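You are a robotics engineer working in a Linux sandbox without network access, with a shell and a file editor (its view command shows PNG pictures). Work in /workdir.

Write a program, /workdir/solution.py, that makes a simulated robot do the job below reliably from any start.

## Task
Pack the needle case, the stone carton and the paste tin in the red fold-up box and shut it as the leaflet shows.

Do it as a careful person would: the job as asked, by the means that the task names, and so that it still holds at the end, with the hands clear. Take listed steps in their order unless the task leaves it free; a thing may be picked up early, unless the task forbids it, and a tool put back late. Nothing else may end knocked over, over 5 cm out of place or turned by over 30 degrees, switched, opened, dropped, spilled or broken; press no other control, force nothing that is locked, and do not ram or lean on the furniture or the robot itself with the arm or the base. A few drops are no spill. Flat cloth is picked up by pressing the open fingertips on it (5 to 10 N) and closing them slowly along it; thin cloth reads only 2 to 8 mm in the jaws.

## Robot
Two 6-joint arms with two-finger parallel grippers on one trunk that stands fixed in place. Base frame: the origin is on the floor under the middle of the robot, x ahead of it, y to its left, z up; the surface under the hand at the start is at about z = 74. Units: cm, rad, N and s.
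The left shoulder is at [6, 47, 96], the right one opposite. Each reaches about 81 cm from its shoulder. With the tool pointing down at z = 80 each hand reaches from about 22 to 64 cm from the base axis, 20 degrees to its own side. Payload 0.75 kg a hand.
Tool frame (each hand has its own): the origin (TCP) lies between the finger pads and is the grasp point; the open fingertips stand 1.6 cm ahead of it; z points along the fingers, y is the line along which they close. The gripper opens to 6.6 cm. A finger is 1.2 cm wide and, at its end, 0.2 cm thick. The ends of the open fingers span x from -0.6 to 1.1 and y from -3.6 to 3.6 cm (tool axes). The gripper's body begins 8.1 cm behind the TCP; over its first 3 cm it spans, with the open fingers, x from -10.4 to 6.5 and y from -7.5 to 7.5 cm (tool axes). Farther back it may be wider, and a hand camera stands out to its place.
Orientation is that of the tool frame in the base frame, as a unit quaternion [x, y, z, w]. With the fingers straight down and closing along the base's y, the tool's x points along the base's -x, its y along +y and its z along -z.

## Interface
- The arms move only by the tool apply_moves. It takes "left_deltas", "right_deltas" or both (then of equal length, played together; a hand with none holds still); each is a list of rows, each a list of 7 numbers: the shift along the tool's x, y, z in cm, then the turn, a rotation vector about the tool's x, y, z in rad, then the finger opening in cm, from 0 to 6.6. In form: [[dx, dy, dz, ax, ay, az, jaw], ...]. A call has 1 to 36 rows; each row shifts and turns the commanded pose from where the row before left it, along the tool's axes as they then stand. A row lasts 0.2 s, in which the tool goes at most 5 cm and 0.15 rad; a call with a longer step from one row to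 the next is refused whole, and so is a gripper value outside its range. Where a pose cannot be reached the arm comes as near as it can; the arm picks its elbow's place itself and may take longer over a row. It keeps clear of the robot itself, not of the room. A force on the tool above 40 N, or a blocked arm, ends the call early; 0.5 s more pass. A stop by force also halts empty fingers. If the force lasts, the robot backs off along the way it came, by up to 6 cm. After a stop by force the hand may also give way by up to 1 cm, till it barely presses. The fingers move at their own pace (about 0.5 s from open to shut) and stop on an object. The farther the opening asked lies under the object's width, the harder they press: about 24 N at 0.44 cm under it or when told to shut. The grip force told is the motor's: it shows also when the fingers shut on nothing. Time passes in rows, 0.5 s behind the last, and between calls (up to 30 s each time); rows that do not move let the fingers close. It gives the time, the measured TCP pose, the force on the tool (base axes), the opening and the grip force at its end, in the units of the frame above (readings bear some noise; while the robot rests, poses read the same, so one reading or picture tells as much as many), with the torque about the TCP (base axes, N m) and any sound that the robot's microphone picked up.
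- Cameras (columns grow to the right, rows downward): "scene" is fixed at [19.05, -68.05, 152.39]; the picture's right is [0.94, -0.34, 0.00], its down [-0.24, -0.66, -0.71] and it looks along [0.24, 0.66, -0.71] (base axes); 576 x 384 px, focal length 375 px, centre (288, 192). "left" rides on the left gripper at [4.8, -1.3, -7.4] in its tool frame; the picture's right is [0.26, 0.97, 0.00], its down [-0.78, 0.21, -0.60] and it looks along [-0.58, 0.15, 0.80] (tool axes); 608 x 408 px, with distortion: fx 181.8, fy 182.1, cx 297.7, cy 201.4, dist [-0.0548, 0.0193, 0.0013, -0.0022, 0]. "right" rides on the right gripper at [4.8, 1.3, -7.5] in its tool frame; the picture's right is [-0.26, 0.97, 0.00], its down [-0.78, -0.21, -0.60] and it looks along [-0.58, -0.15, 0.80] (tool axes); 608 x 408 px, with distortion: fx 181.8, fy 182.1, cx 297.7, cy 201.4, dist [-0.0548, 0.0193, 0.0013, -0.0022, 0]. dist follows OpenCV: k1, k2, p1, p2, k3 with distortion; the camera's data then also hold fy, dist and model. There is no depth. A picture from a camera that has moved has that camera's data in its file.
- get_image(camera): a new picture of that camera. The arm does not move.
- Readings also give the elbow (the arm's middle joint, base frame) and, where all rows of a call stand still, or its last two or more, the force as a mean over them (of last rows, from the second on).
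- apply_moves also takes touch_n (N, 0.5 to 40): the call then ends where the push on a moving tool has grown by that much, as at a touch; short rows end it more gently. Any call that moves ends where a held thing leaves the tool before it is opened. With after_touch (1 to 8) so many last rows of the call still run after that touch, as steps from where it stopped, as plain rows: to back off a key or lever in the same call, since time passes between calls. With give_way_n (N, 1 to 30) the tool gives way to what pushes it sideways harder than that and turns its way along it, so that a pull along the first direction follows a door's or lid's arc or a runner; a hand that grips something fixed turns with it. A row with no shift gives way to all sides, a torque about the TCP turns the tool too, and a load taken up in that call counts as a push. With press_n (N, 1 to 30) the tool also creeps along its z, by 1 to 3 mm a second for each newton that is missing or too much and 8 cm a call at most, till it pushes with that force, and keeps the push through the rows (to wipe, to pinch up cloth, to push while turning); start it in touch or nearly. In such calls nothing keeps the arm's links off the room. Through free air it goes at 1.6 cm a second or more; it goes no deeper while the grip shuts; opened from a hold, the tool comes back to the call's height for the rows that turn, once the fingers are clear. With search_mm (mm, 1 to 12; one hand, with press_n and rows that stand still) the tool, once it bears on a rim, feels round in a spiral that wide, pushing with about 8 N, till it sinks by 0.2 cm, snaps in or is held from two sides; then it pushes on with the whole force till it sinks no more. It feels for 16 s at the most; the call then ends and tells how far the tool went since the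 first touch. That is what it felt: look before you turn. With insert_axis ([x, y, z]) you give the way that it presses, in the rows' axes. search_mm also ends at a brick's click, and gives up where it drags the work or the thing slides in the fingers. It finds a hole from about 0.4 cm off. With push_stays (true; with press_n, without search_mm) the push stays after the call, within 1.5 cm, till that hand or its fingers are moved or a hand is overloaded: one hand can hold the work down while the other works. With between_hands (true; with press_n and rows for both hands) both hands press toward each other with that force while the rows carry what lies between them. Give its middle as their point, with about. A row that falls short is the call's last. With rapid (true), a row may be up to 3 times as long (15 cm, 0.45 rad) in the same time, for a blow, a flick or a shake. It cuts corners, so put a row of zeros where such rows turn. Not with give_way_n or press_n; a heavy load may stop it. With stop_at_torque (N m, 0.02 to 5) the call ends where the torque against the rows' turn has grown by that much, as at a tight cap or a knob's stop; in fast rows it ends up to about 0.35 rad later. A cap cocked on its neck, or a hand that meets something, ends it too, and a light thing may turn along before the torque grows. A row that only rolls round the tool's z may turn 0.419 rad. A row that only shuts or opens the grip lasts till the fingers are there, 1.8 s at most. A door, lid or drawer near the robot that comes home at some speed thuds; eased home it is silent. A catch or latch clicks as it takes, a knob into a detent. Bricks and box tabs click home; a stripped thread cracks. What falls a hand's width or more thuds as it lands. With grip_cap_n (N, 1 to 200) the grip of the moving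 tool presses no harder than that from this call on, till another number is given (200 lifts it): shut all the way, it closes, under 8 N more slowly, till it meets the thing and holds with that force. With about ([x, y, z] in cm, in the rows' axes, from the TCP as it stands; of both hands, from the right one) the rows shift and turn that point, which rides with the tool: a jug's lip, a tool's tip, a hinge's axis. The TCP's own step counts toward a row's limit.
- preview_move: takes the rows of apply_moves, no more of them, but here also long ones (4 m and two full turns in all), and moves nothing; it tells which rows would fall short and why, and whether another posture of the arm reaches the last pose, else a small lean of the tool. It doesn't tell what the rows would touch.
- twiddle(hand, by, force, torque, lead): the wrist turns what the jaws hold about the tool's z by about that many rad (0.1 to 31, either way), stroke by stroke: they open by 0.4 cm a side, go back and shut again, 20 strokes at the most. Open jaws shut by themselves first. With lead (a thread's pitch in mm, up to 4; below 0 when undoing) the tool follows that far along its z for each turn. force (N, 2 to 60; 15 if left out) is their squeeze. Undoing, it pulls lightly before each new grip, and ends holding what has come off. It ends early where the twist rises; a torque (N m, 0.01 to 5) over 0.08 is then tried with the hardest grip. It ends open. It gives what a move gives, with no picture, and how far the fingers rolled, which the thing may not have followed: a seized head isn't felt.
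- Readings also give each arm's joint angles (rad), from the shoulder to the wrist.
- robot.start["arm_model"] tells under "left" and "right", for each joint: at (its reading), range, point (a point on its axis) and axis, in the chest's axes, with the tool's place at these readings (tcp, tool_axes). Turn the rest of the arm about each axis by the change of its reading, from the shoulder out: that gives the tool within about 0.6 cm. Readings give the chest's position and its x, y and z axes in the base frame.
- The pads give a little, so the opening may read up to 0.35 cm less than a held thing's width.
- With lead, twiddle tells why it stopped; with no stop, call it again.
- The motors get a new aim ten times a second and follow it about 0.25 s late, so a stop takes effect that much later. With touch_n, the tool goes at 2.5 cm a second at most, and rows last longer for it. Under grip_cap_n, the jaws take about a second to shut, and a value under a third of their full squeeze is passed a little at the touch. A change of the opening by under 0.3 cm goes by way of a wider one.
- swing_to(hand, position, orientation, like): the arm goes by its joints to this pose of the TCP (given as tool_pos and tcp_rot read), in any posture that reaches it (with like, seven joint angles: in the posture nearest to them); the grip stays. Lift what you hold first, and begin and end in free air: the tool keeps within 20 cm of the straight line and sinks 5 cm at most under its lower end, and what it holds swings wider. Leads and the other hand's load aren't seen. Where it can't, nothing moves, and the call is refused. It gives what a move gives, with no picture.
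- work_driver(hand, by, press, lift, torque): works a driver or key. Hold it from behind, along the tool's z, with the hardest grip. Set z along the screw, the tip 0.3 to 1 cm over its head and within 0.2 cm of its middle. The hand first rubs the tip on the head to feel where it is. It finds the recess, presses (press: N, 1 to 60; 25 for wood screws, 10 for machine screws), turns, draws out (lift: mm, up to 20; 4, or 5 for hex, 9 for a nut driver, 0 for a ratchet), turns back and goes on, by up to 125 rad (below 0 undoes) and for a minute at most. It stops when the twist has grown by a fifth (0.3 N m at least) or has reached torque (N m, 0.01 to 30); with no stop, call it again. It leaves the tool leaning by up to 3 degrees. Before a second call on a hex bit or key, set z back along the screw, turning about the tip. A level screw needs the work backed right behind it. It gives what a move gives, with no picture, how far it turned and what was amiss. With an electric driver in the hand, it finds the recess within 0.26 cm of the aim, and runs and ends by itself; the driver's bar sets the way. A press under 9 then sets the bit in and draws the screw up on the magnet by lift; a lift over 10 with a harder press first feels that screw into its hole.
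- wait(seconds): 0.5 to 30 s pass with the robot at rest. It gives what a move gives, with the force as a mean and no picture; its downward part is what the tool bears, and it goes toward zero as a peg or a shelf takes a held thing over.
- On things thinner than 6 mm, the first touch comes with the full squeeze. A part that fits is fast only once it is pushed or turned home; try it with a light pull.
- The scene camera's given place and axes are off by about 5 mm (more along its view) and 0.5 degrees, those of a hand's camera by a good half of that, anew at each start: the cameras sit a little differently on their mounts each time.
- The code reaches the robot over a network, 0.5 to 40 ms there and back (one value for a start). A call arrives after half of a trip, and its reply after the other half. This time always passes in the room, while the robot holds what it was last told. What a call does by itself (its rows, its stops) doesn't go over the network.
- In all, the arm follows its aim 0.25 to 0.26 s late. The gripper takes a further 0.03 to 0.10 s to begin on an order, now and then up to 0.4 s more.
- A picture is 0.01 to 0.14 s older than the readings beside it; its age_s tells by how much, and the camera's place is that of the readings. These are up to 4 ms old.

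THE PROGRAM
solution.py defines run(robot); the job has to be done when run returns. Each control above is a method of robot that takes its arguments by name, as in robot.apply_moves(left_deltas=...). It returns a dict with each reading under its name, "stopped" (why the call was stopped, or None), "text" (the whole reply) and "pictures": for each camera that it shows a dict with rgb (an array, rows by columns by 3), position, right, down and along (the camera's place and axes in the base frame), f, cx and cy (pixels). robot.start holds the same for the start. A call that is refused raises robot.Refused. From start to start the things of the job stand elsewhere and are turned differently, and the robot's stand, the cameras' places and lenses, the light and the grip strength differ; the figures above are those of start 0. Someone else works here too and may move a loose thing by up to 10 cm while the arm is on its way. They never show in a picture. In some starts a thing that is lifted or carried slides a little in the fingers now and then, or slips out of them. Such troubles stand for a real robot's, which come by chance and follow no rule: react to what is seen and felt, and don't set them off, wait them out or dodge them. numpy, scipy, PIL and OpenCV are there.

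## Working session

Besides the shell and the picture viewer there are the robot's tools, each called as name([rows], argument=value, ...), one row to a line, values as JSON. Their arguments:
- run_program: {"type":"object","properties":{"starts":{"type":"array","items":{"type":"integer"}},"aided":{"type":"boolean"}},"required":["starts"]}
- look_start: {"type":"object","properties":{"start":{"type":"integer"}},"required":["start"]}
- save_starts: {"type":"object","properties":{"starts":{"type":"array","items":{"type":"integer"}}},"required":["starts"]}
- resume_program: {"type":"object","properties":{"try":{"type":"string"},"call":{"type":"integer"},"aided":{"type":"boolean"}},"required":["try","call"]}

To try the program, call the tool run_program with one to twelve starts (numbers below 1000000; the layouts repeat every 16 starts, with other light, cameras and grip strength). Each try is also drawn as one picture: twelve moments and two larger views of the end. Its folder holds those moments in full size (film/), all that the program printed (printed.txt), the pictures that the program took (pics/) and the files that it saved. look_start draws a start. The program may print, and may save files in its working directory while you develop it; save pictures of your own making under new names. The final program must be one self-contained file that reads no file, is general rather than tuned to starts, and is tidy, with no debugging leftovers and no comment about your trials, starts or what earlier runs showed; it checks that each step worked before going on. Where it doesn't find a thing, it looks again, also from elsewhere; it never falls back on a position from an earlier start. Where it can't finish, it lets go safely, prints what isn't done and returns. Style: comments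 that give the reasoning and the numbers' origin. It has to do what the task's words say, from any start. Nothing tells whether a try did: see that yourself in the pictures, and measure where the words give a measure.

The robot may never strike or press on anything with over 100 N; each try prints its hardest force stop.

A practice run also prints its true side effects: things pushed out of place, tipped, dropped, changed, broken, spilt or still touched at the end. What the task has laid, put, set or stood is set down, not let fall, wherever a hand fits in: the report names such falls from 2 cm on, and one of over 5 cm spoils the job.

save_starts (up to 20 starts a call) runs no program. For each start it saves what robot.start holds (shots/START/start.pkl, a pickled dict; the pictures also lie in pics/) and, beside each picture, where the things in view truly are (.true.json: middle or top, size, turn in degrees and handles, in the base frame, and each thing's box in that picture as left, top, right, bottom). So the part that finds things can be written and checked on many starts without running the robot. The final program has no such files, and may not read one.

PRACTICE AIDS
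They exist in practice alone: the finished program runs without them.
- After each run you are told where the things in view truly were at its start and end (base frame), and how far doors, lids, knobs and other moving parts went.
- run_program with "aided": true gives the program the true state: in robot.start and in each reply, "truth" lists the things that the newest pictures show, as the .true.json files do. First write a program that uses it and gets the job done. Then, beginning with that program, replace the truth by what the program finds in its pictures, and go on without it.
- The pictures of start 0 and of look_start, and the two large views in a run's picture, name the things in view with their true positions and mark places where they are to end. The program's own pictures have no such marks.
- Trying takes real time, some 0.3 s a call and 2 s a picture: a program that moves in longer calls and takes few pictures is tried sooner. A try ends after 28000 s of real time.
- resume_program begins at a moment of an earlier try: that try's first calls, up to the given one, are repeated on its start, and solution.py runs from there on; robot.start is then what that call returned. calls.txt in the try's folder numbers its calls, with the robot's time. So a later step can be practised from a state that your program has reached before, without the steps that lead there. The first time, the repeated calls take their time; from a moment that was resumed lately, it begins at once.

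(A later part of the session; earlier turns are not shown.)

View /workdir/v/a.png

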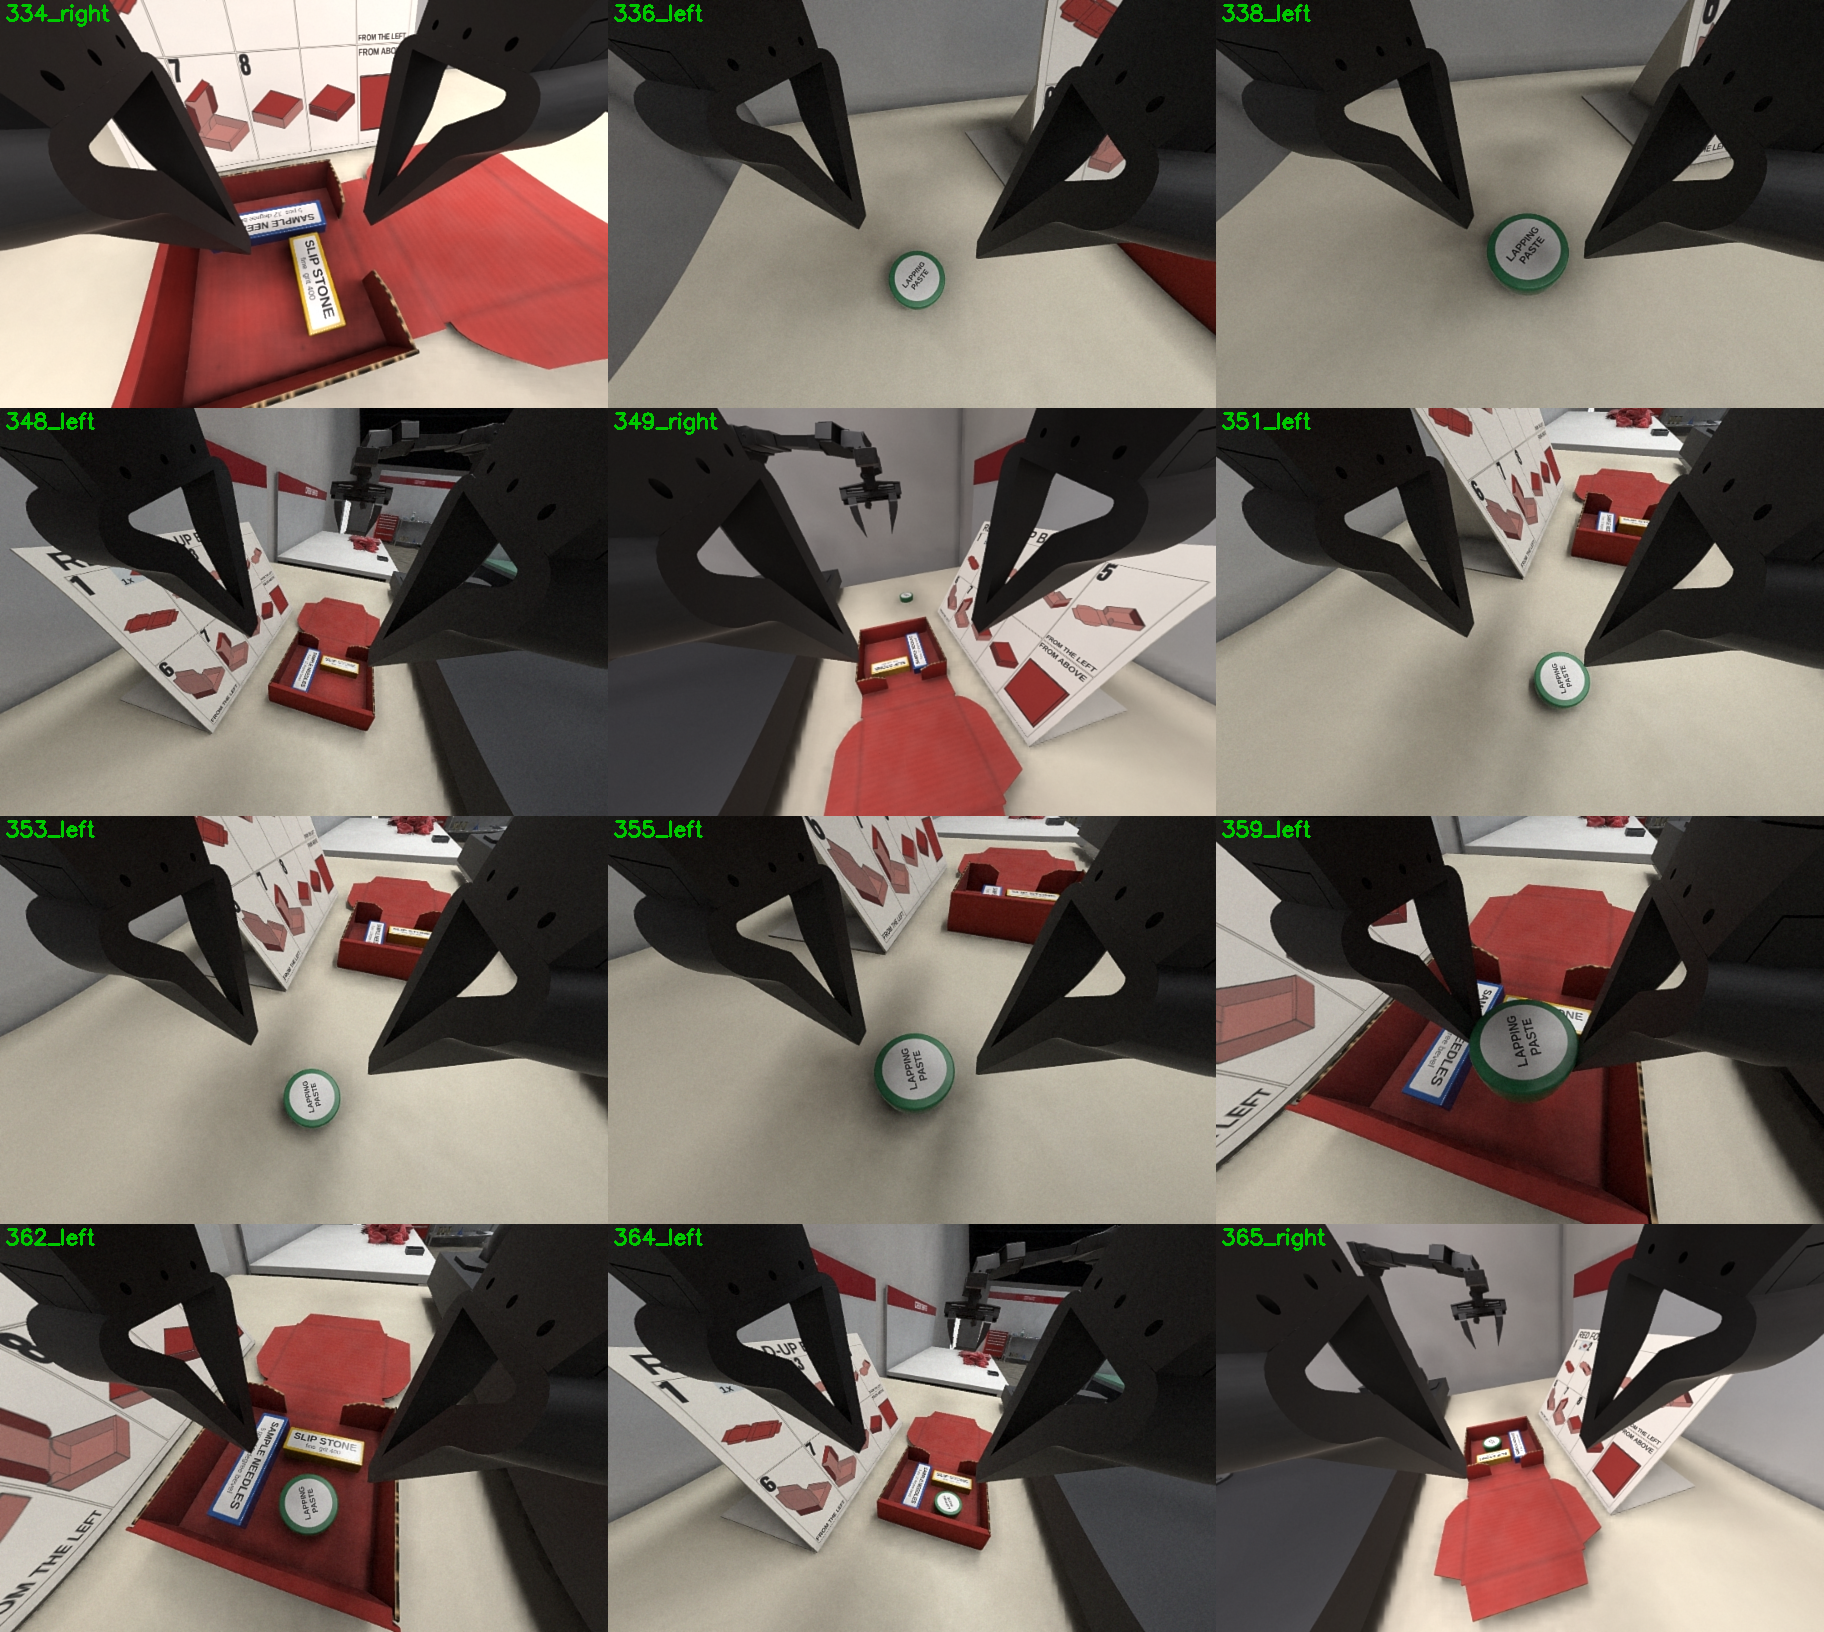

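```bash
cd /workdir && sed -n 1,520p solution.py
```

```text
"""Fold a mailer box from its flat blank, pack three things in it and shut it.

The arms' readings are off by several degrees and card has to be met within a millimetre or two, so the program
first calibrates both arms on the blank. From then on it keeps a model of the box (its place and the angle of
every crease), fits it to new pictures after each step and repeats a step that the pictures do not bear out.
A crease springs back to about 0.6 of the widest angle that it has been at, so each is folded well past square.

Units: cm, N and s; angles are in degrees, those of the joints in rad. A pose is a 4 x 4 matrix.
"""
import re
from contextlib import suppress
from itertools import permutations, product

import cv2
import numpy as np
from scipy.optimize import least_squares
from scipy.spatial.transform import Rotation

TABLE_Z = 74.0
AHEAD, LEFT, UP = np.eye(3)
NO_PUSH = np.zeros(3)


class Stuck(Exception):
    """Something cannot be done; the text says what."""


# ---------------------------------------------------------------------------------------------------- geometry

def vec(*numbers):
    return np.array(numbers, float)


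def unit(v):
    return np.asarray(v, float) / np.linalg.norm(v)


def sin(degrees):
    return np.sin(np.radians(degrees))


def cos(degrees):
    return np.cos(np.radians(degrees))


def tan(degrees):
    return np.tan(np.radians(degrees))


def wrapped(degrees, period=360):
    return (degrees + period / 2) % period - period / 2


def turn(rotation_vector):
    return cv2.Rodrigues(np.asarray(rotation_vector, float))[0]


def turn_vector(matrix):
    return Rotation.from_matrix(matrix).as_rotvec()


def about(axis, degrees):
    return turn(unit(axis) * np.radians(degrees))


def pose(rotation=np.eye(3), position=(0, 0, 0)):
    T = np.eye(4)
    T[:3, :3], T[:3, 3] = rotation, position
    return T


def lying(x, y, yaw):
    """Frame of a thing that lies on the table."""
    return pose(about(UP, yaw), (x, y, TABLE_Z))


def inverse(T):
    return pose(T[:3, :3].T, -T[:3, :3].T @ T[:3, 3])


def carry(T, points):
    return np.asarray(points, float) @ T[:3, :3].T + T[:3, 3]


def raised(T, height):
    return pose(T[:3, :3], T[:3, 3] + UP * height)


def backed(T, distance):
    """The tool pose T drawn back along its fingers."""
    return T @ pose(position=(0, 0, -distance))


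def nudged(T, x):
    """T shifted by x[:3] and turned by x[3:6] along its own axes."""
    return T @ pose(turn(np.radians(x[3:6])), x[:3])


def difference(A, B):
    """The six numbers that nudge A to B."""
    D = inverse(A) @ B
    return np.r_[D[:3, 3], np.degrees(turn_vector(D[:3, :3]))]


def blend(A, B, share):
    return nudged(A, share * difference(A, B))


def gap(A, B):
    """Distance and angle (rad) between two poses."""
    cosine = (np.trace(A[:3, :3].T @ B[:3, :3]) - 1) / 2
    return np.linalg.norm(A[:3, 3] - B[:3, 3]), np.arccos(np.clip(cosine, -1, 1))


def between(rows, steps):
    """The rows after the first, each reached in so many even steps."""
    rows = np.array(rows, float)
    return [a + (b - a) * k / steps for a, b in zip(rows, rows[1:]) for k in range(1, steps + 1)]


def tool_axes(along, jaw):
    """Rotation with z along the fingers and y as near to `jaw` as it can be."""
    z = unit(along)
    x = unit(np.cross(jaw, z))
    return np.column_stack([x, np.cross(z, x), z])


# ---------------------------------------------------------------------------------------------------- pictures

class Picture:
    """One picture, freed of lens distortion; `place` is the camera's pose in the base frame."""

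    def __init__(self, data, place=None):
        u, _, vt = np.linalg.svd(np.column_stack([data["right"], data["down"], data["along"]]))
        self.place = pose(u @ vt, data["position"]) if place is None else place
        self.focal = vec(data["f"], data.get("fy", data["f"]))
        self.centre = vec(data["cx"], data["cy"]) - 0.5
        rgb = np.ascontiguousarray(data["rgb"])
        if "dist" in data:
            lens = np.array([[self.focal[0], 0, self.centre[0]], [0, self.focal[1], self.centre[1]], [0, 0, 1]])
            rgb = cv2.undistort(rgb, lens, np.asarray(data["dist"], float))
        self.size = vec(rgb.shape[1], rgb.shape[0])
        self.rgb = cv2.GaussianBlur(rgb.astype(np.float32), (0, 0), 0.6)
        # All measures are ratios to the table's brightness, so exposure drops out. `red` is 1 on card, `light`
        # is 1 on the table, and both are 0 on the black robot.
        r, g, b = cv2.split(self.rgb)
        white = np.percentile(g, 90)
        self.red = np.clip(((r - np.maximum(g, b)) / (r + 0.12 * white) - 0.16) / 0.18, 0, 1)
        self.light = np.clip((g / white - 0.22) / 0.15, 0, 1) * (1 - self.red)
        self.green = g / white
        self.shade = np.log(r + 0.1 * white)

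    def pixels(self, points):
        """Pixels of points that are given in the camera's frame."""
        return points[..., :2] / np.maximum(points[..., 2:], 1e-3) * self.focal + self.centre

    def project(self, points):
        return self.pixels(carry(inverse(self.place), points))

    def rays(self, pixels):
        """Directions in the camera's frame, one unit deep."""
        return np.column_stack([(pixels - self.centre) / self.focal, np.ones(len(pixels))])

    def on_level(self, pixels, z):
        """Where the pixels' rays come down to the height z; very far off for rays that do not."""
        rays = self.rays(pixels) @ self.place[:3, :3].T
        return self.place[:3, 3] + rays * ((z - self.place[2, 3]) / np.minimum(rays[:, 2], -1e-3))[:, None]

    def inside(self, pixels):
        return np.all((pixels > 3) & (pixels < self.size - 4), axis=-1)

    def from_above(self, image):
        """`image` as a map of the table."""
        return sample(image, self.project(MAP))


def sample(image, pixels):
    pixels = np.clip(pixels, -9, 9999).astype(np.float32)
    return cv2.remap(image, pixels[..., 0], pixels[..., 1], cv2.INTER_LINEAR)


# Maps of the table have a cell every half centimetre, with rows along x and columns along y.
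CELL = 0.5
MAP = np.stack(np.meshgrid(np.arange(0, 90, CELL), np.arange(-70, 70, CELL), [TABLE_Z], indexing="ij"), -1)[:, :, 0]


def footprint(outlines, margin=0.0):
    """Map of the cells that lie in the outlines (base frame) or within `margin` of them."""
    clear = np.ones(MAP.shape[:2], np.uint8)
    for outline in outlines:
        cells = (np.asarray(outline)[:, :2] - MAP[0, 0, :2]) / CELL
        cv2.fillPoly(clear, [np.round(cells[:, ::-1] * 8).astype(np.int32)], 0, shift=3)
    return cv2.distanceTransform(clear, cv2.DIST_L2, 5) * CELL <= margin


# ---------------------------------------------------------------------------------------------------- the box

# The blank in its own frame: x across, y from the front wall to the lid, z up from the table. The measures are
# those of this make of box, taken from close pictures of the flat blank.
CARD = 0.3
SIDE_X, WALL_Y, EAR_Y, WALL = 9.14, 8.66, 8.31, 4.8
TOP_Y, INNER_Y, LID_Y, FLAP_Y, WING_X = -13.45, -14.15, 13.47, 29.75, 8.68
SIDE = 4.83
HEIGHT = WALL + CARD
SIGN = {1: "+", -1: "-"}
FRONT_ROW, BACK_ROW = ("front", "top", "inner"), ("back", "lid", "flap")
ROW_ENDS = {FRONT_ROW: vec(0, -18.8, 0), BACK_ROW: vec(0, 33.6, 0)}


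def blank_panels():
    """For each panel: the panel it hangs on, a point on its crease, the crease's axis and its flat outline."""
    def both_halves(*half):
        return [*half] + [(-x, y) for x, y in reversed(half)]

    panels = {
        "base": (None, (0, 0), (1, 0), both_halves((SIDE_X, -WALL_Y), (SIDE_X, WALL_Y))),
        "front": ("base", (0, -WALL_Y), (-1, 0), both_halves((9.15, TOP_Y), (9.15, -WALL_Y))),
        "top": ("front", (0, TOP_Y), (-1, 0), both_halves((9.0, INNER_Y), (9.0, TOP_Y))),
        "inner": ("top", (0, INNER_Y), (-1, 0),
                  both_halves((3.3, -18.8), (3.5, -19.1), (6.7, -19.1), (6.9, -18.8), (8.6, -18.8), (8.8, INNER_Y))),
        "back": ("base", (0, WALL_Y), (1, 0), both_halves((9.1, WALL_Y), (9.1, LID_Y))),
        "lid": ("back", (0, LID_Y), (1, 0), both_halves((WING_X, LID_Y), (WING_X, FLAP_Y))),
        "flap": ("lid", (0, FLAP_Y), (1, 0), both_halves((8.2, FLAP_Y), (7.05, 33.6))),
    }
    for s, sign in SIGN.items():
        def half(*points):
            return [(s * x, y) for x, y in points][::s]

        side = "side" + sign
        panels[side] = ("base", (s * SIDE_X, 0), (0, -s),
                        half((SIDE_X, -EAR_Y), (13.97, -EAR_Y), (13.97, EAR_Y), (SIDE_X, EAR_Y)))
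        panels["front ear" + sign] = (side, (0, -EAR_Y), (-1, 0), half(
            (9.45, -14.2), (12.8, -14.2), (13.8, -12.3), (13.8, -EAR_Y), (9.45, -EAR_Y)))
        panels["back ear" + sign] = (side, (0, EAR_Y), (1, 0), half(
            (9.45, EAR_Y), (13.8, EAR_Y), (13.8, 11.9), (12.7, 13.8), (9.45, 13.8)))
        panels["wing" + sign] = ("lid", (s * WING_X, 0), (0, -s), half(
            (WING_X, 14.0), (9.9, 14.6), (11.2, 16.0), (12.75, 18.5), (12.75, 27.5), (WING_X, 28.9)))
    return {name: (parent, vec(*point, CARD / 2), vec(*axis, 0), np.array(outline, float))
            for name, (parent, point, axis, outline) in panels.items()}


PANELS = blank_panels()
CREASES = list(PANELS)[1:]
OUTLINES = [outline for *_, outline in PANELS.values()]
SLOTS = [np.array([(a, -7.76), (b, -7.76), (b, -8.12), (a, -8.12)]) for a, b in ((3.3, 6.9), (-6.9, -3.3))]
GRID, CORNER = 0.02, vec(-15, -20)


def blank_raster():
    """The blank as a fine raster of panel numbers, for quick ray tests."""
    labels = np.full((int(55 / GRID), int(30 / GRID)), 255, np.uint8)
    for number, outline in [*enumerate(OUTLINES)] + [(255, slot) for slot in SLOTS]:
        cv2.fillPoly(labels, [np.round((outline - CORNER) / GRID).astype(np.int32)], number)
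    return labels


def blank_rim(step=0.5):
    """Points along the outlines of both faces: panel number, place, direction and outward normal."""
    rows = []
    for number, outline in [*enumerate(OUTLINES)] + [(0, slot) for slot in SLOTS]:
        for a, b in zip(outline, np.roll(outline, -1, 0)):
            n, t = int(np.ceil(np.linalg.norm(b - a) / step)), unit(b - a)
            rows += [[number, *(a + (k + 0.5) / n * (b - a)), z, *t, 0, t[1], -t[0], 0]
                     for k in range(n) for z in (0, CARD)]
    rows = np.array(rows)
    return rows[:, 0].astype(int), rows[:, 1:4], rows[:, 4:7], rows[:, 7:10]


RASTER = blank_raster()
RIM_PANEL, RIM_POINT, RIM_ALONG, RIM_OUT = blank_rim()


def flat_outlines(place):
    return [outline @ about(UP, place[2])[:2, :2].T + place[:2] for outline in OUTLINES]


def panel_poses(angles):
    """Where each panel's flat coordinates lie in the box's frame."""
    poses = {"base": np.eye(4)}
    for name in CREASES:
        parent, point, axis, _ = PANELS[name]
        R = turn(axis * np.radians(angles.get(name, 0.0)))
        poses[name] = poses[parent] @ pose(R, point - R @ point)
    return poses


def panel_frames(box_pose, angles):
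    return box_pose @ np.array(list(panel_poses(angles).values()))


def placed(frames, panel, points):
    return np.einsum("nij,nj->ni", frames[panel, :3, :3], points) + frames[panel, :3, 3]


def cast(frames, rays):
    """First panel on each ray and its depth; `frames` are the panels' poses in the camera's frame."""
    first, depth = np.full(len(rays), -1), np.full(len(rays), np.inf)
    for number, T in enumerate(frames):
        eye, d = -T[:3, 3] @ T[:3, :3], rays @ T[:3, :3]
        for z in (0.0, CARD / 2, CARD):
            t = (z - eye[2]) / np.where(np.abs(d[:, 2]) < 1e-9, 1e-9, d[:, 2])
            cell = (eye[:2] + t[:, None] * d[:, :2] - CORNER) / GRID + 0.5
            cell = np.clip(cell, 0, vec(*RASTER.shape[::-1]) - 1).astype(int)
            hit = (RASTER[cell[:, 1], cell[:, 0]] == number) & (t > 0) & (t < depth)
            first[hit], depth[hit] = number, t[hit]
    return first, depth


def visible_rim(picture, frames):
    """Rim points that make an edge: numbers, pixels, outward normals, whether no card is behind, weights."""
    P = placed(frames, RIM_PANEL, RIM_POINT)
    uv = picture.pixels(P)
    keep = np.flatnonzero((P[:, 2] > 1.5) & picture.inside(uv))
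    P, uv, panel = P[keep], uv[keep], RIM_PANEL[keep]
    along = picture.pixels(placed(frames, panel, RIM_POINT[keep] + 0.05 * RIM_ALONG[keep])) - uv
    length = np.linalg.norm(along, axis=1) + 1e-9
    normal = np.column_stack([along[:, 1], -along[:, 0]]) / length[:, None]
    # Outward is away from the middle of the card's thickness, a little way in from the rim.
    core = RIM_POINT[keep] * [1, 1, 0] + [0, 0, CARD / 2] - CARD / 2 * RIM_OUT[keep]
    core = picture.pixels(placed(frames, panel, core)) - uv
    normal *= -np.sign(np.sum(core * normal, axis=1))[:, None]
    _, own = cast(frames, picture.rays(uv - 0.3 * normal))
    beyond, depth = cast(frames, picture.rays(uv + 1.2 * normal))
    seen = np.abs(own - P[:, 2]) < 0.25 + 0.03 * P[:, 2]
    alone = beyond < 0
    # Card shows against card only where the two face different ways, and so differ in shade.
    facing = np.abs(np.sum(frames[panel, :3, 2] * frames[beyond, :3, 2], axis=1))
    good = seen & (alone | (beyond != panel) & (facing < 0.9) & (depth > P[:, 2] + 0.8))
    # Far stretches of the rim crowd into few pixels and count for less.
    return keep[good], uv[good], normal[good], alone[good], np.minimum(1, 2.5 * length[good])


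def find_edges(picture, uv, normal, alone, reach):
    """How many pixels along each normal the picture's edge lies, and how clear it is (0 to 1)."""
    steps = np.arange(-reach - 3, reach + 4, dtype=float)
    line = uv[:, None] + steps[None, :, None] * normal[:, None]
    red, light, green, shade = (sample(i, line) for i in (picture.red, picture.light, picture.green, picture.shade))
    # Against the table green rises by 0.2 or more within two pixels; between panels the shade steps by about 12 %.
    rise = green[:, 3:-1] - green[:, 1:-3]
    free = np.maximum(rise, 0) * red[:, :-4] * np.maximum(light[:, 4:], light[:, 3:-1]) / 0.2
    step = np.abs(shade[:, 3:-1] - shade[:, 1:-3]) * red[:, :-4] * red[:, 2:-2] * red[:, 4:] / 0.12
    strength = np.where(alone[:, None], free, step)
    peaks = (strength[:, 1:-1] >= strength[:, :-2]) & (strength[:, 1:-1] >= strength[:, 2:])
    clear, offsets = np.minimum(strength[:, 1:-1], 1) * peaks, steps[3:-3]
    rows, best = np.arange(len(uv)), np.argmax(clear * (1 - 0.5 * (offsets / (reach + 1)) ** 2), axis=1)
    a, b, c = (np.where(alone[:, None], rise, step)[rows, best + k] for k in range(3))
    fine = np.clip(0.5 * (a - c) / np.minimum(a - 2 * b + c, -1e-6), -0.7, 0.7)     # top of a parabola
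    return offsets[best] + fine, clear[rows, best] * (clear[rows, best] > 0.3)


def fit_edges(pictures, frames_for, start, spread, reaches=(24, 16, 10, 6, 4, 3, 2), prior=None):
    """Fit the numbers x so that the rim, as frames_for(x) puts it before each camera, lies on the pictures' edges.

    Each number is expected within `spread` of `prior`. Gives x, its covariance and the count of matched points.
    """
    x = np.array(start, float)
    prior = x.copy() if prior is None else prior
    trust = np.diag(np.asarray(spread, float) ** -2)
    for reach in reaches:
        now, moved = frames_for(x), [frames_for(x + 1e-3 * e) for e in np.eye(len(x))]
        J, miss, weight = [np.zeros((0, len(x)))], [np.zeros(0)], [np.zeros(0)]
        for k, picture in enumerate(pictures):
            index, uv, normal, alone, share = visible_rim(picture, now[k])
            if len(index):
                offset, clear = find_edges(picture, uv, normal, alone, reach)
                shifts = [picture.pixels(placed(m[k], RIM_PANEL[index], RIM_POINT[index])) - uv for m in moved]
                J.append(np.einsum("pni,ni->np", np.array(shifts), normal) / 1e-3)
                miss.append(offset)
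                weight.append(clear * share * np.where(alone, 1.0, 0.4))
        J, miss, weight = np.vstack(J), np.concatenate(miss), np.concatenate(weight)
        scale, change = max(0.7, reach / 3.5), np.zeros(len(x))
        for _ in range(5):
            # Outliers fade out. Neighbouring points err alike, so each counts as if it were 2.5 times less sure.
            w = weight / (1 + ((miss - J @ change) / scale) ** 2) ** 1.5 / (2.5 * scale) ** 2
            H = J.T @ (w[:, None] * J) + trust
            change = np.linalg.solve(H, J.T @ (w * miss) + trust @ (prior - x))
        x += change
    return x, np.linalg.inv(H), float(np.sum(weight * np.exp(-0.5 * (miss - J @ change) ** 2)))


def support(picture, frames):
    """Rim that lies on an edge of the picture counts for the model, rim in plain view that does not against it."""
    _, uv, normal, alone, share = visible_rim(picture, frames)
    if not len(uv):
        return 0.0
    offset, clear = find_edges(picture, uv, normal, alone, 4)
    in_view = sample(picture.red + picture.light, uv[None])[0]
    return (share * np.where(alone, 1.0, 0.6)) @ (clear * np.exp(-0.5 * (offset / 1.7) ** 2) - 0.3 * in_view)


def votes(picture, frames):
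    """How much of the free rim has card within and table beyond it, and how much has them the wrong way round."""
    _, uv, normal, alone, share = visible_rim(picture, frames)
    if not alone.any():
        return np.zeros(2)
    # Two pixels within, since the card's cut edge is as light as the table, and one beyond.
    across = uv[alone, None] + vec(-6, -3, 3)[None, :, None] * normal[alone, None]
    red, light, green = (sample(image, across) for image in (picture.red, picture.light, picture.green))
    card = (cast(frames, picture.rays(across.reshape(-1, 2)))[0] >= 0).reshape(-1, 3)
    bare = np.min((light * card * (green > 0.55))[:, :2], axis=1)      # gloss on the robot stays under 0.55
    pro, contra = red[:, :2].max(axis=1) * light[:, 2], np.maximum(bare, red[:, 2] * ~card[:, 2])
    return share[alone] @ np.column_stack([pro, contra])


def find_flat_blank(pictures):
    """Place (x, y, yaw) of the flat blank, wherever it lies, and the share of it that shows red."""
    red, light = sum(p.from_above(p.red) for p in pictures), sum(p.from_above(p.light) for p in pictures)
    half = 76       # cells; the blank's farthest corner is 69 from its origin
    evidence = np.pad((red - light) / np.maximum(1, red + light), half).astype(np.float32)
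    found = []
    for yaw in range(0, 360, 4):
        place = vec(*MAP[half, half, :2], yaw)
        shape, wider = (footprint(flat_outlines(place), m)[:2 * half + 1, :2 * half + 1] for m in (0, 2))
        # Red counts for a place within the outline, and against it in a band round the outline.
        score = cv2.matchTemplate(evidence, (2.0 * shape - wider).astype(np.float32), cv2.TM_CCORR)
        i, j = np.unravel_index(np.argmax(score), score.shape)
        seen = np.maximum(evidence[i:i + 2 * half + 1, j:j + 2 * half + 1], 0)[shape].mean()
        found.append((score[i, j], vec(*MAP[i, j, :2], yaw), seen))
    return max(found, key=lambda entry: entry[0])[1:]


class Box:
    """What is known of the box: its place (x, y, yaw) and the angle of each crease."""

    def __init__(self, place):
        self.place, self.angles = np.array(place, float), dict.fromkeys(CREASES, 0.0)

    @property
    def frame(self):
        return lying(*self.place)

    def at(self, x, y, z=0.0):
        return carry(self.frame, (x, y, z))

    def way(self, x, y):
        return self.frame[:3, :3] @ vec(x, y, 0)

    def panel(self, name, angles):
        """Pose of a panel's flat coordinates in the base frame if the creases stood at `angles`."""
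        return self.frame @ panel_poses(angles)[name]

    def end_height(self, row):
        """How far the free end of a row of panels now is above the table."""
        return carry(panel_poses(self.angles)[row[-1]], ROW_ENDS[row])[2]

    def crease(self, name, along=0.0, inward=False):
        """Frame on the table under a crease: x out across the flat panel (or inward), y along the crease, z up."""
        _, point, axis, _ = PANELS[name]
        out = np.cross(UP, axis) * (-1 if inward else 1)
        return self.frame @ pose(np.column_stack([out, np.cross(UP, out), UP]), point * [1, 1, 0] + along * abs(axis))

    def fit(self, pictures, guesses, scanned):
        """Fit the model to the pictures and tell whether they agree.

        The fit starts from each guess at some creases; then each `scanned` crease is tried at all its angles.
        """
        loose = {name: 3 for name, angle in self.angles.items() if abs(angle) > 3}
        loose.update({name: 10 for guess in (*guesses, scanned) for name in guess})
        names, n = list(loose), 3 + len(loose)

        def frames_for(x):
            frames = panel_frames(lying(*x[:3]), {**self.angles, **dict(zip(names, x[3:n]))})
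            return [inverse(nudged(p.place, own)) @ frames for p, own in zip(pictures, x[n:].reshape(-1, 6))]

        def score(x):
            return sum(support(p, frames) for p, frames in zip(pictures, frames_for(x)))

        # Each calibrated camera may still be off by half a millimetre and 0.3 degrees.
        spread = np.r_[1, 1, 3, list(loose.values()), ([0.05] * 3 + [0.3] * 3) * len(pictures)]
        starts = [np.r_[self.place, [guess.get(name, self.angles[name]) for name in names], [0] * 6 * len(pictures)]
                  for guess in guesses or [{}]]
        x = max((fit_edges(pictures, frames_for, start, spread)[0] for start in starts), key=score)
        for name in scanned:
            k = 3 + names.index(name)
            start = max((np.r_[x[:k], a, x[k + 1:]] for a in range(-60 * ("ear" in name), 111, 5)), key=score)
            other = fit_edges(pictures, frames_for, start, spread, (6, 4, 3, 2))[0]
            if score(other) > score(x) + 1.5:
                x = other
        pro, contra = sum(votes(p, frames) for p, frames in zip(pictures, frames_for(x)))
        # A right fit has up to 0.3 as many votes against it as for it, one that is 3 cm off over 0.5.
        if pro < 15 or contra > 0.5 * pro:
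            return False
        self.place = x[:3]
        self.angles.update(zip(names, x[3:n]))
        return True

    def search(self, pictures):
        """Move the model, by up to 12 cm and 30 degrees, to where most of its card shows red."""
        points = placed(panel_frames(np.eye(4), self.angles), RIM_PANEL, RIM_POINT - 0.8 * RIM_OUT)[::7]
        shifts = np.array([(x, y, 0) for x in range(-12, 13) for y in range(-12, 13)], float)
        found = []
        for swing in range(-30, 31, 5):
            P = carry(lying(*self.place + vec(0, 0, swing)), points) + shifts[:, None]
            score = sum(sample(p.red - p.light, p.project(P)).sum(axis=1) for p in pictures)
            found.append((score.max(), shifts[np.argmax(score)] + vec(0, 0, swing)))
        self.place = self.place + max(found, key=lambda entry: entry[0])[1]


# ---------------------------------------------------------------------------------------------------- the arms

OPEN = 6.6
TIP = vec(0.38, 0.0, 1.6)       # middle of the fingertips' end, in the tool frame
TIP_HALF = 0.52                 # half the width of that end
# The gripper as balls (x, y, z, radius) in the tool frame: its bar, the bracket behind, the camera and the wrist.
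BODY = np.array([(0, y, -9.8, 2.4) for y in (-5.2, -2.6, 0, 2.6, 5.2)]
                + [(-7.8, 0, -11.8, 3.4), (4.8, 0, -8.3, 2.4), (0, 0, -14, 3.5), (0, 0, -20, 4)])
# The front edge of the plate that the arms stand on and the radius of an arm's base, as preview_move reckons them.
PLATFORM_X, PLATFORM_Z, BASE_RADIUS = 17.8, 84.2, 11.5
LEAFLET_LEAN = 28


def with_tip(R, point, finger=0, jaw=0.0):
    """Tool pose with the end of one finger's pad (+1 or -1; 0 for the middle between them) at `point`."""
    return pose(R, point - R @ (TIP + vec(0, finger * jaw / 2, 0)))


class Kinematics:
    """Closed-form model of an arm; lengths and ranges are those of robot.start["arm_model"]."""
    UPPER, CRANK, FORE, HAND = 30.59, 0.1959, 30.0, 19.98
    LOW = vec(-3.054, -1.815, 0.035, -3.054, -1.832, -3.054)
```

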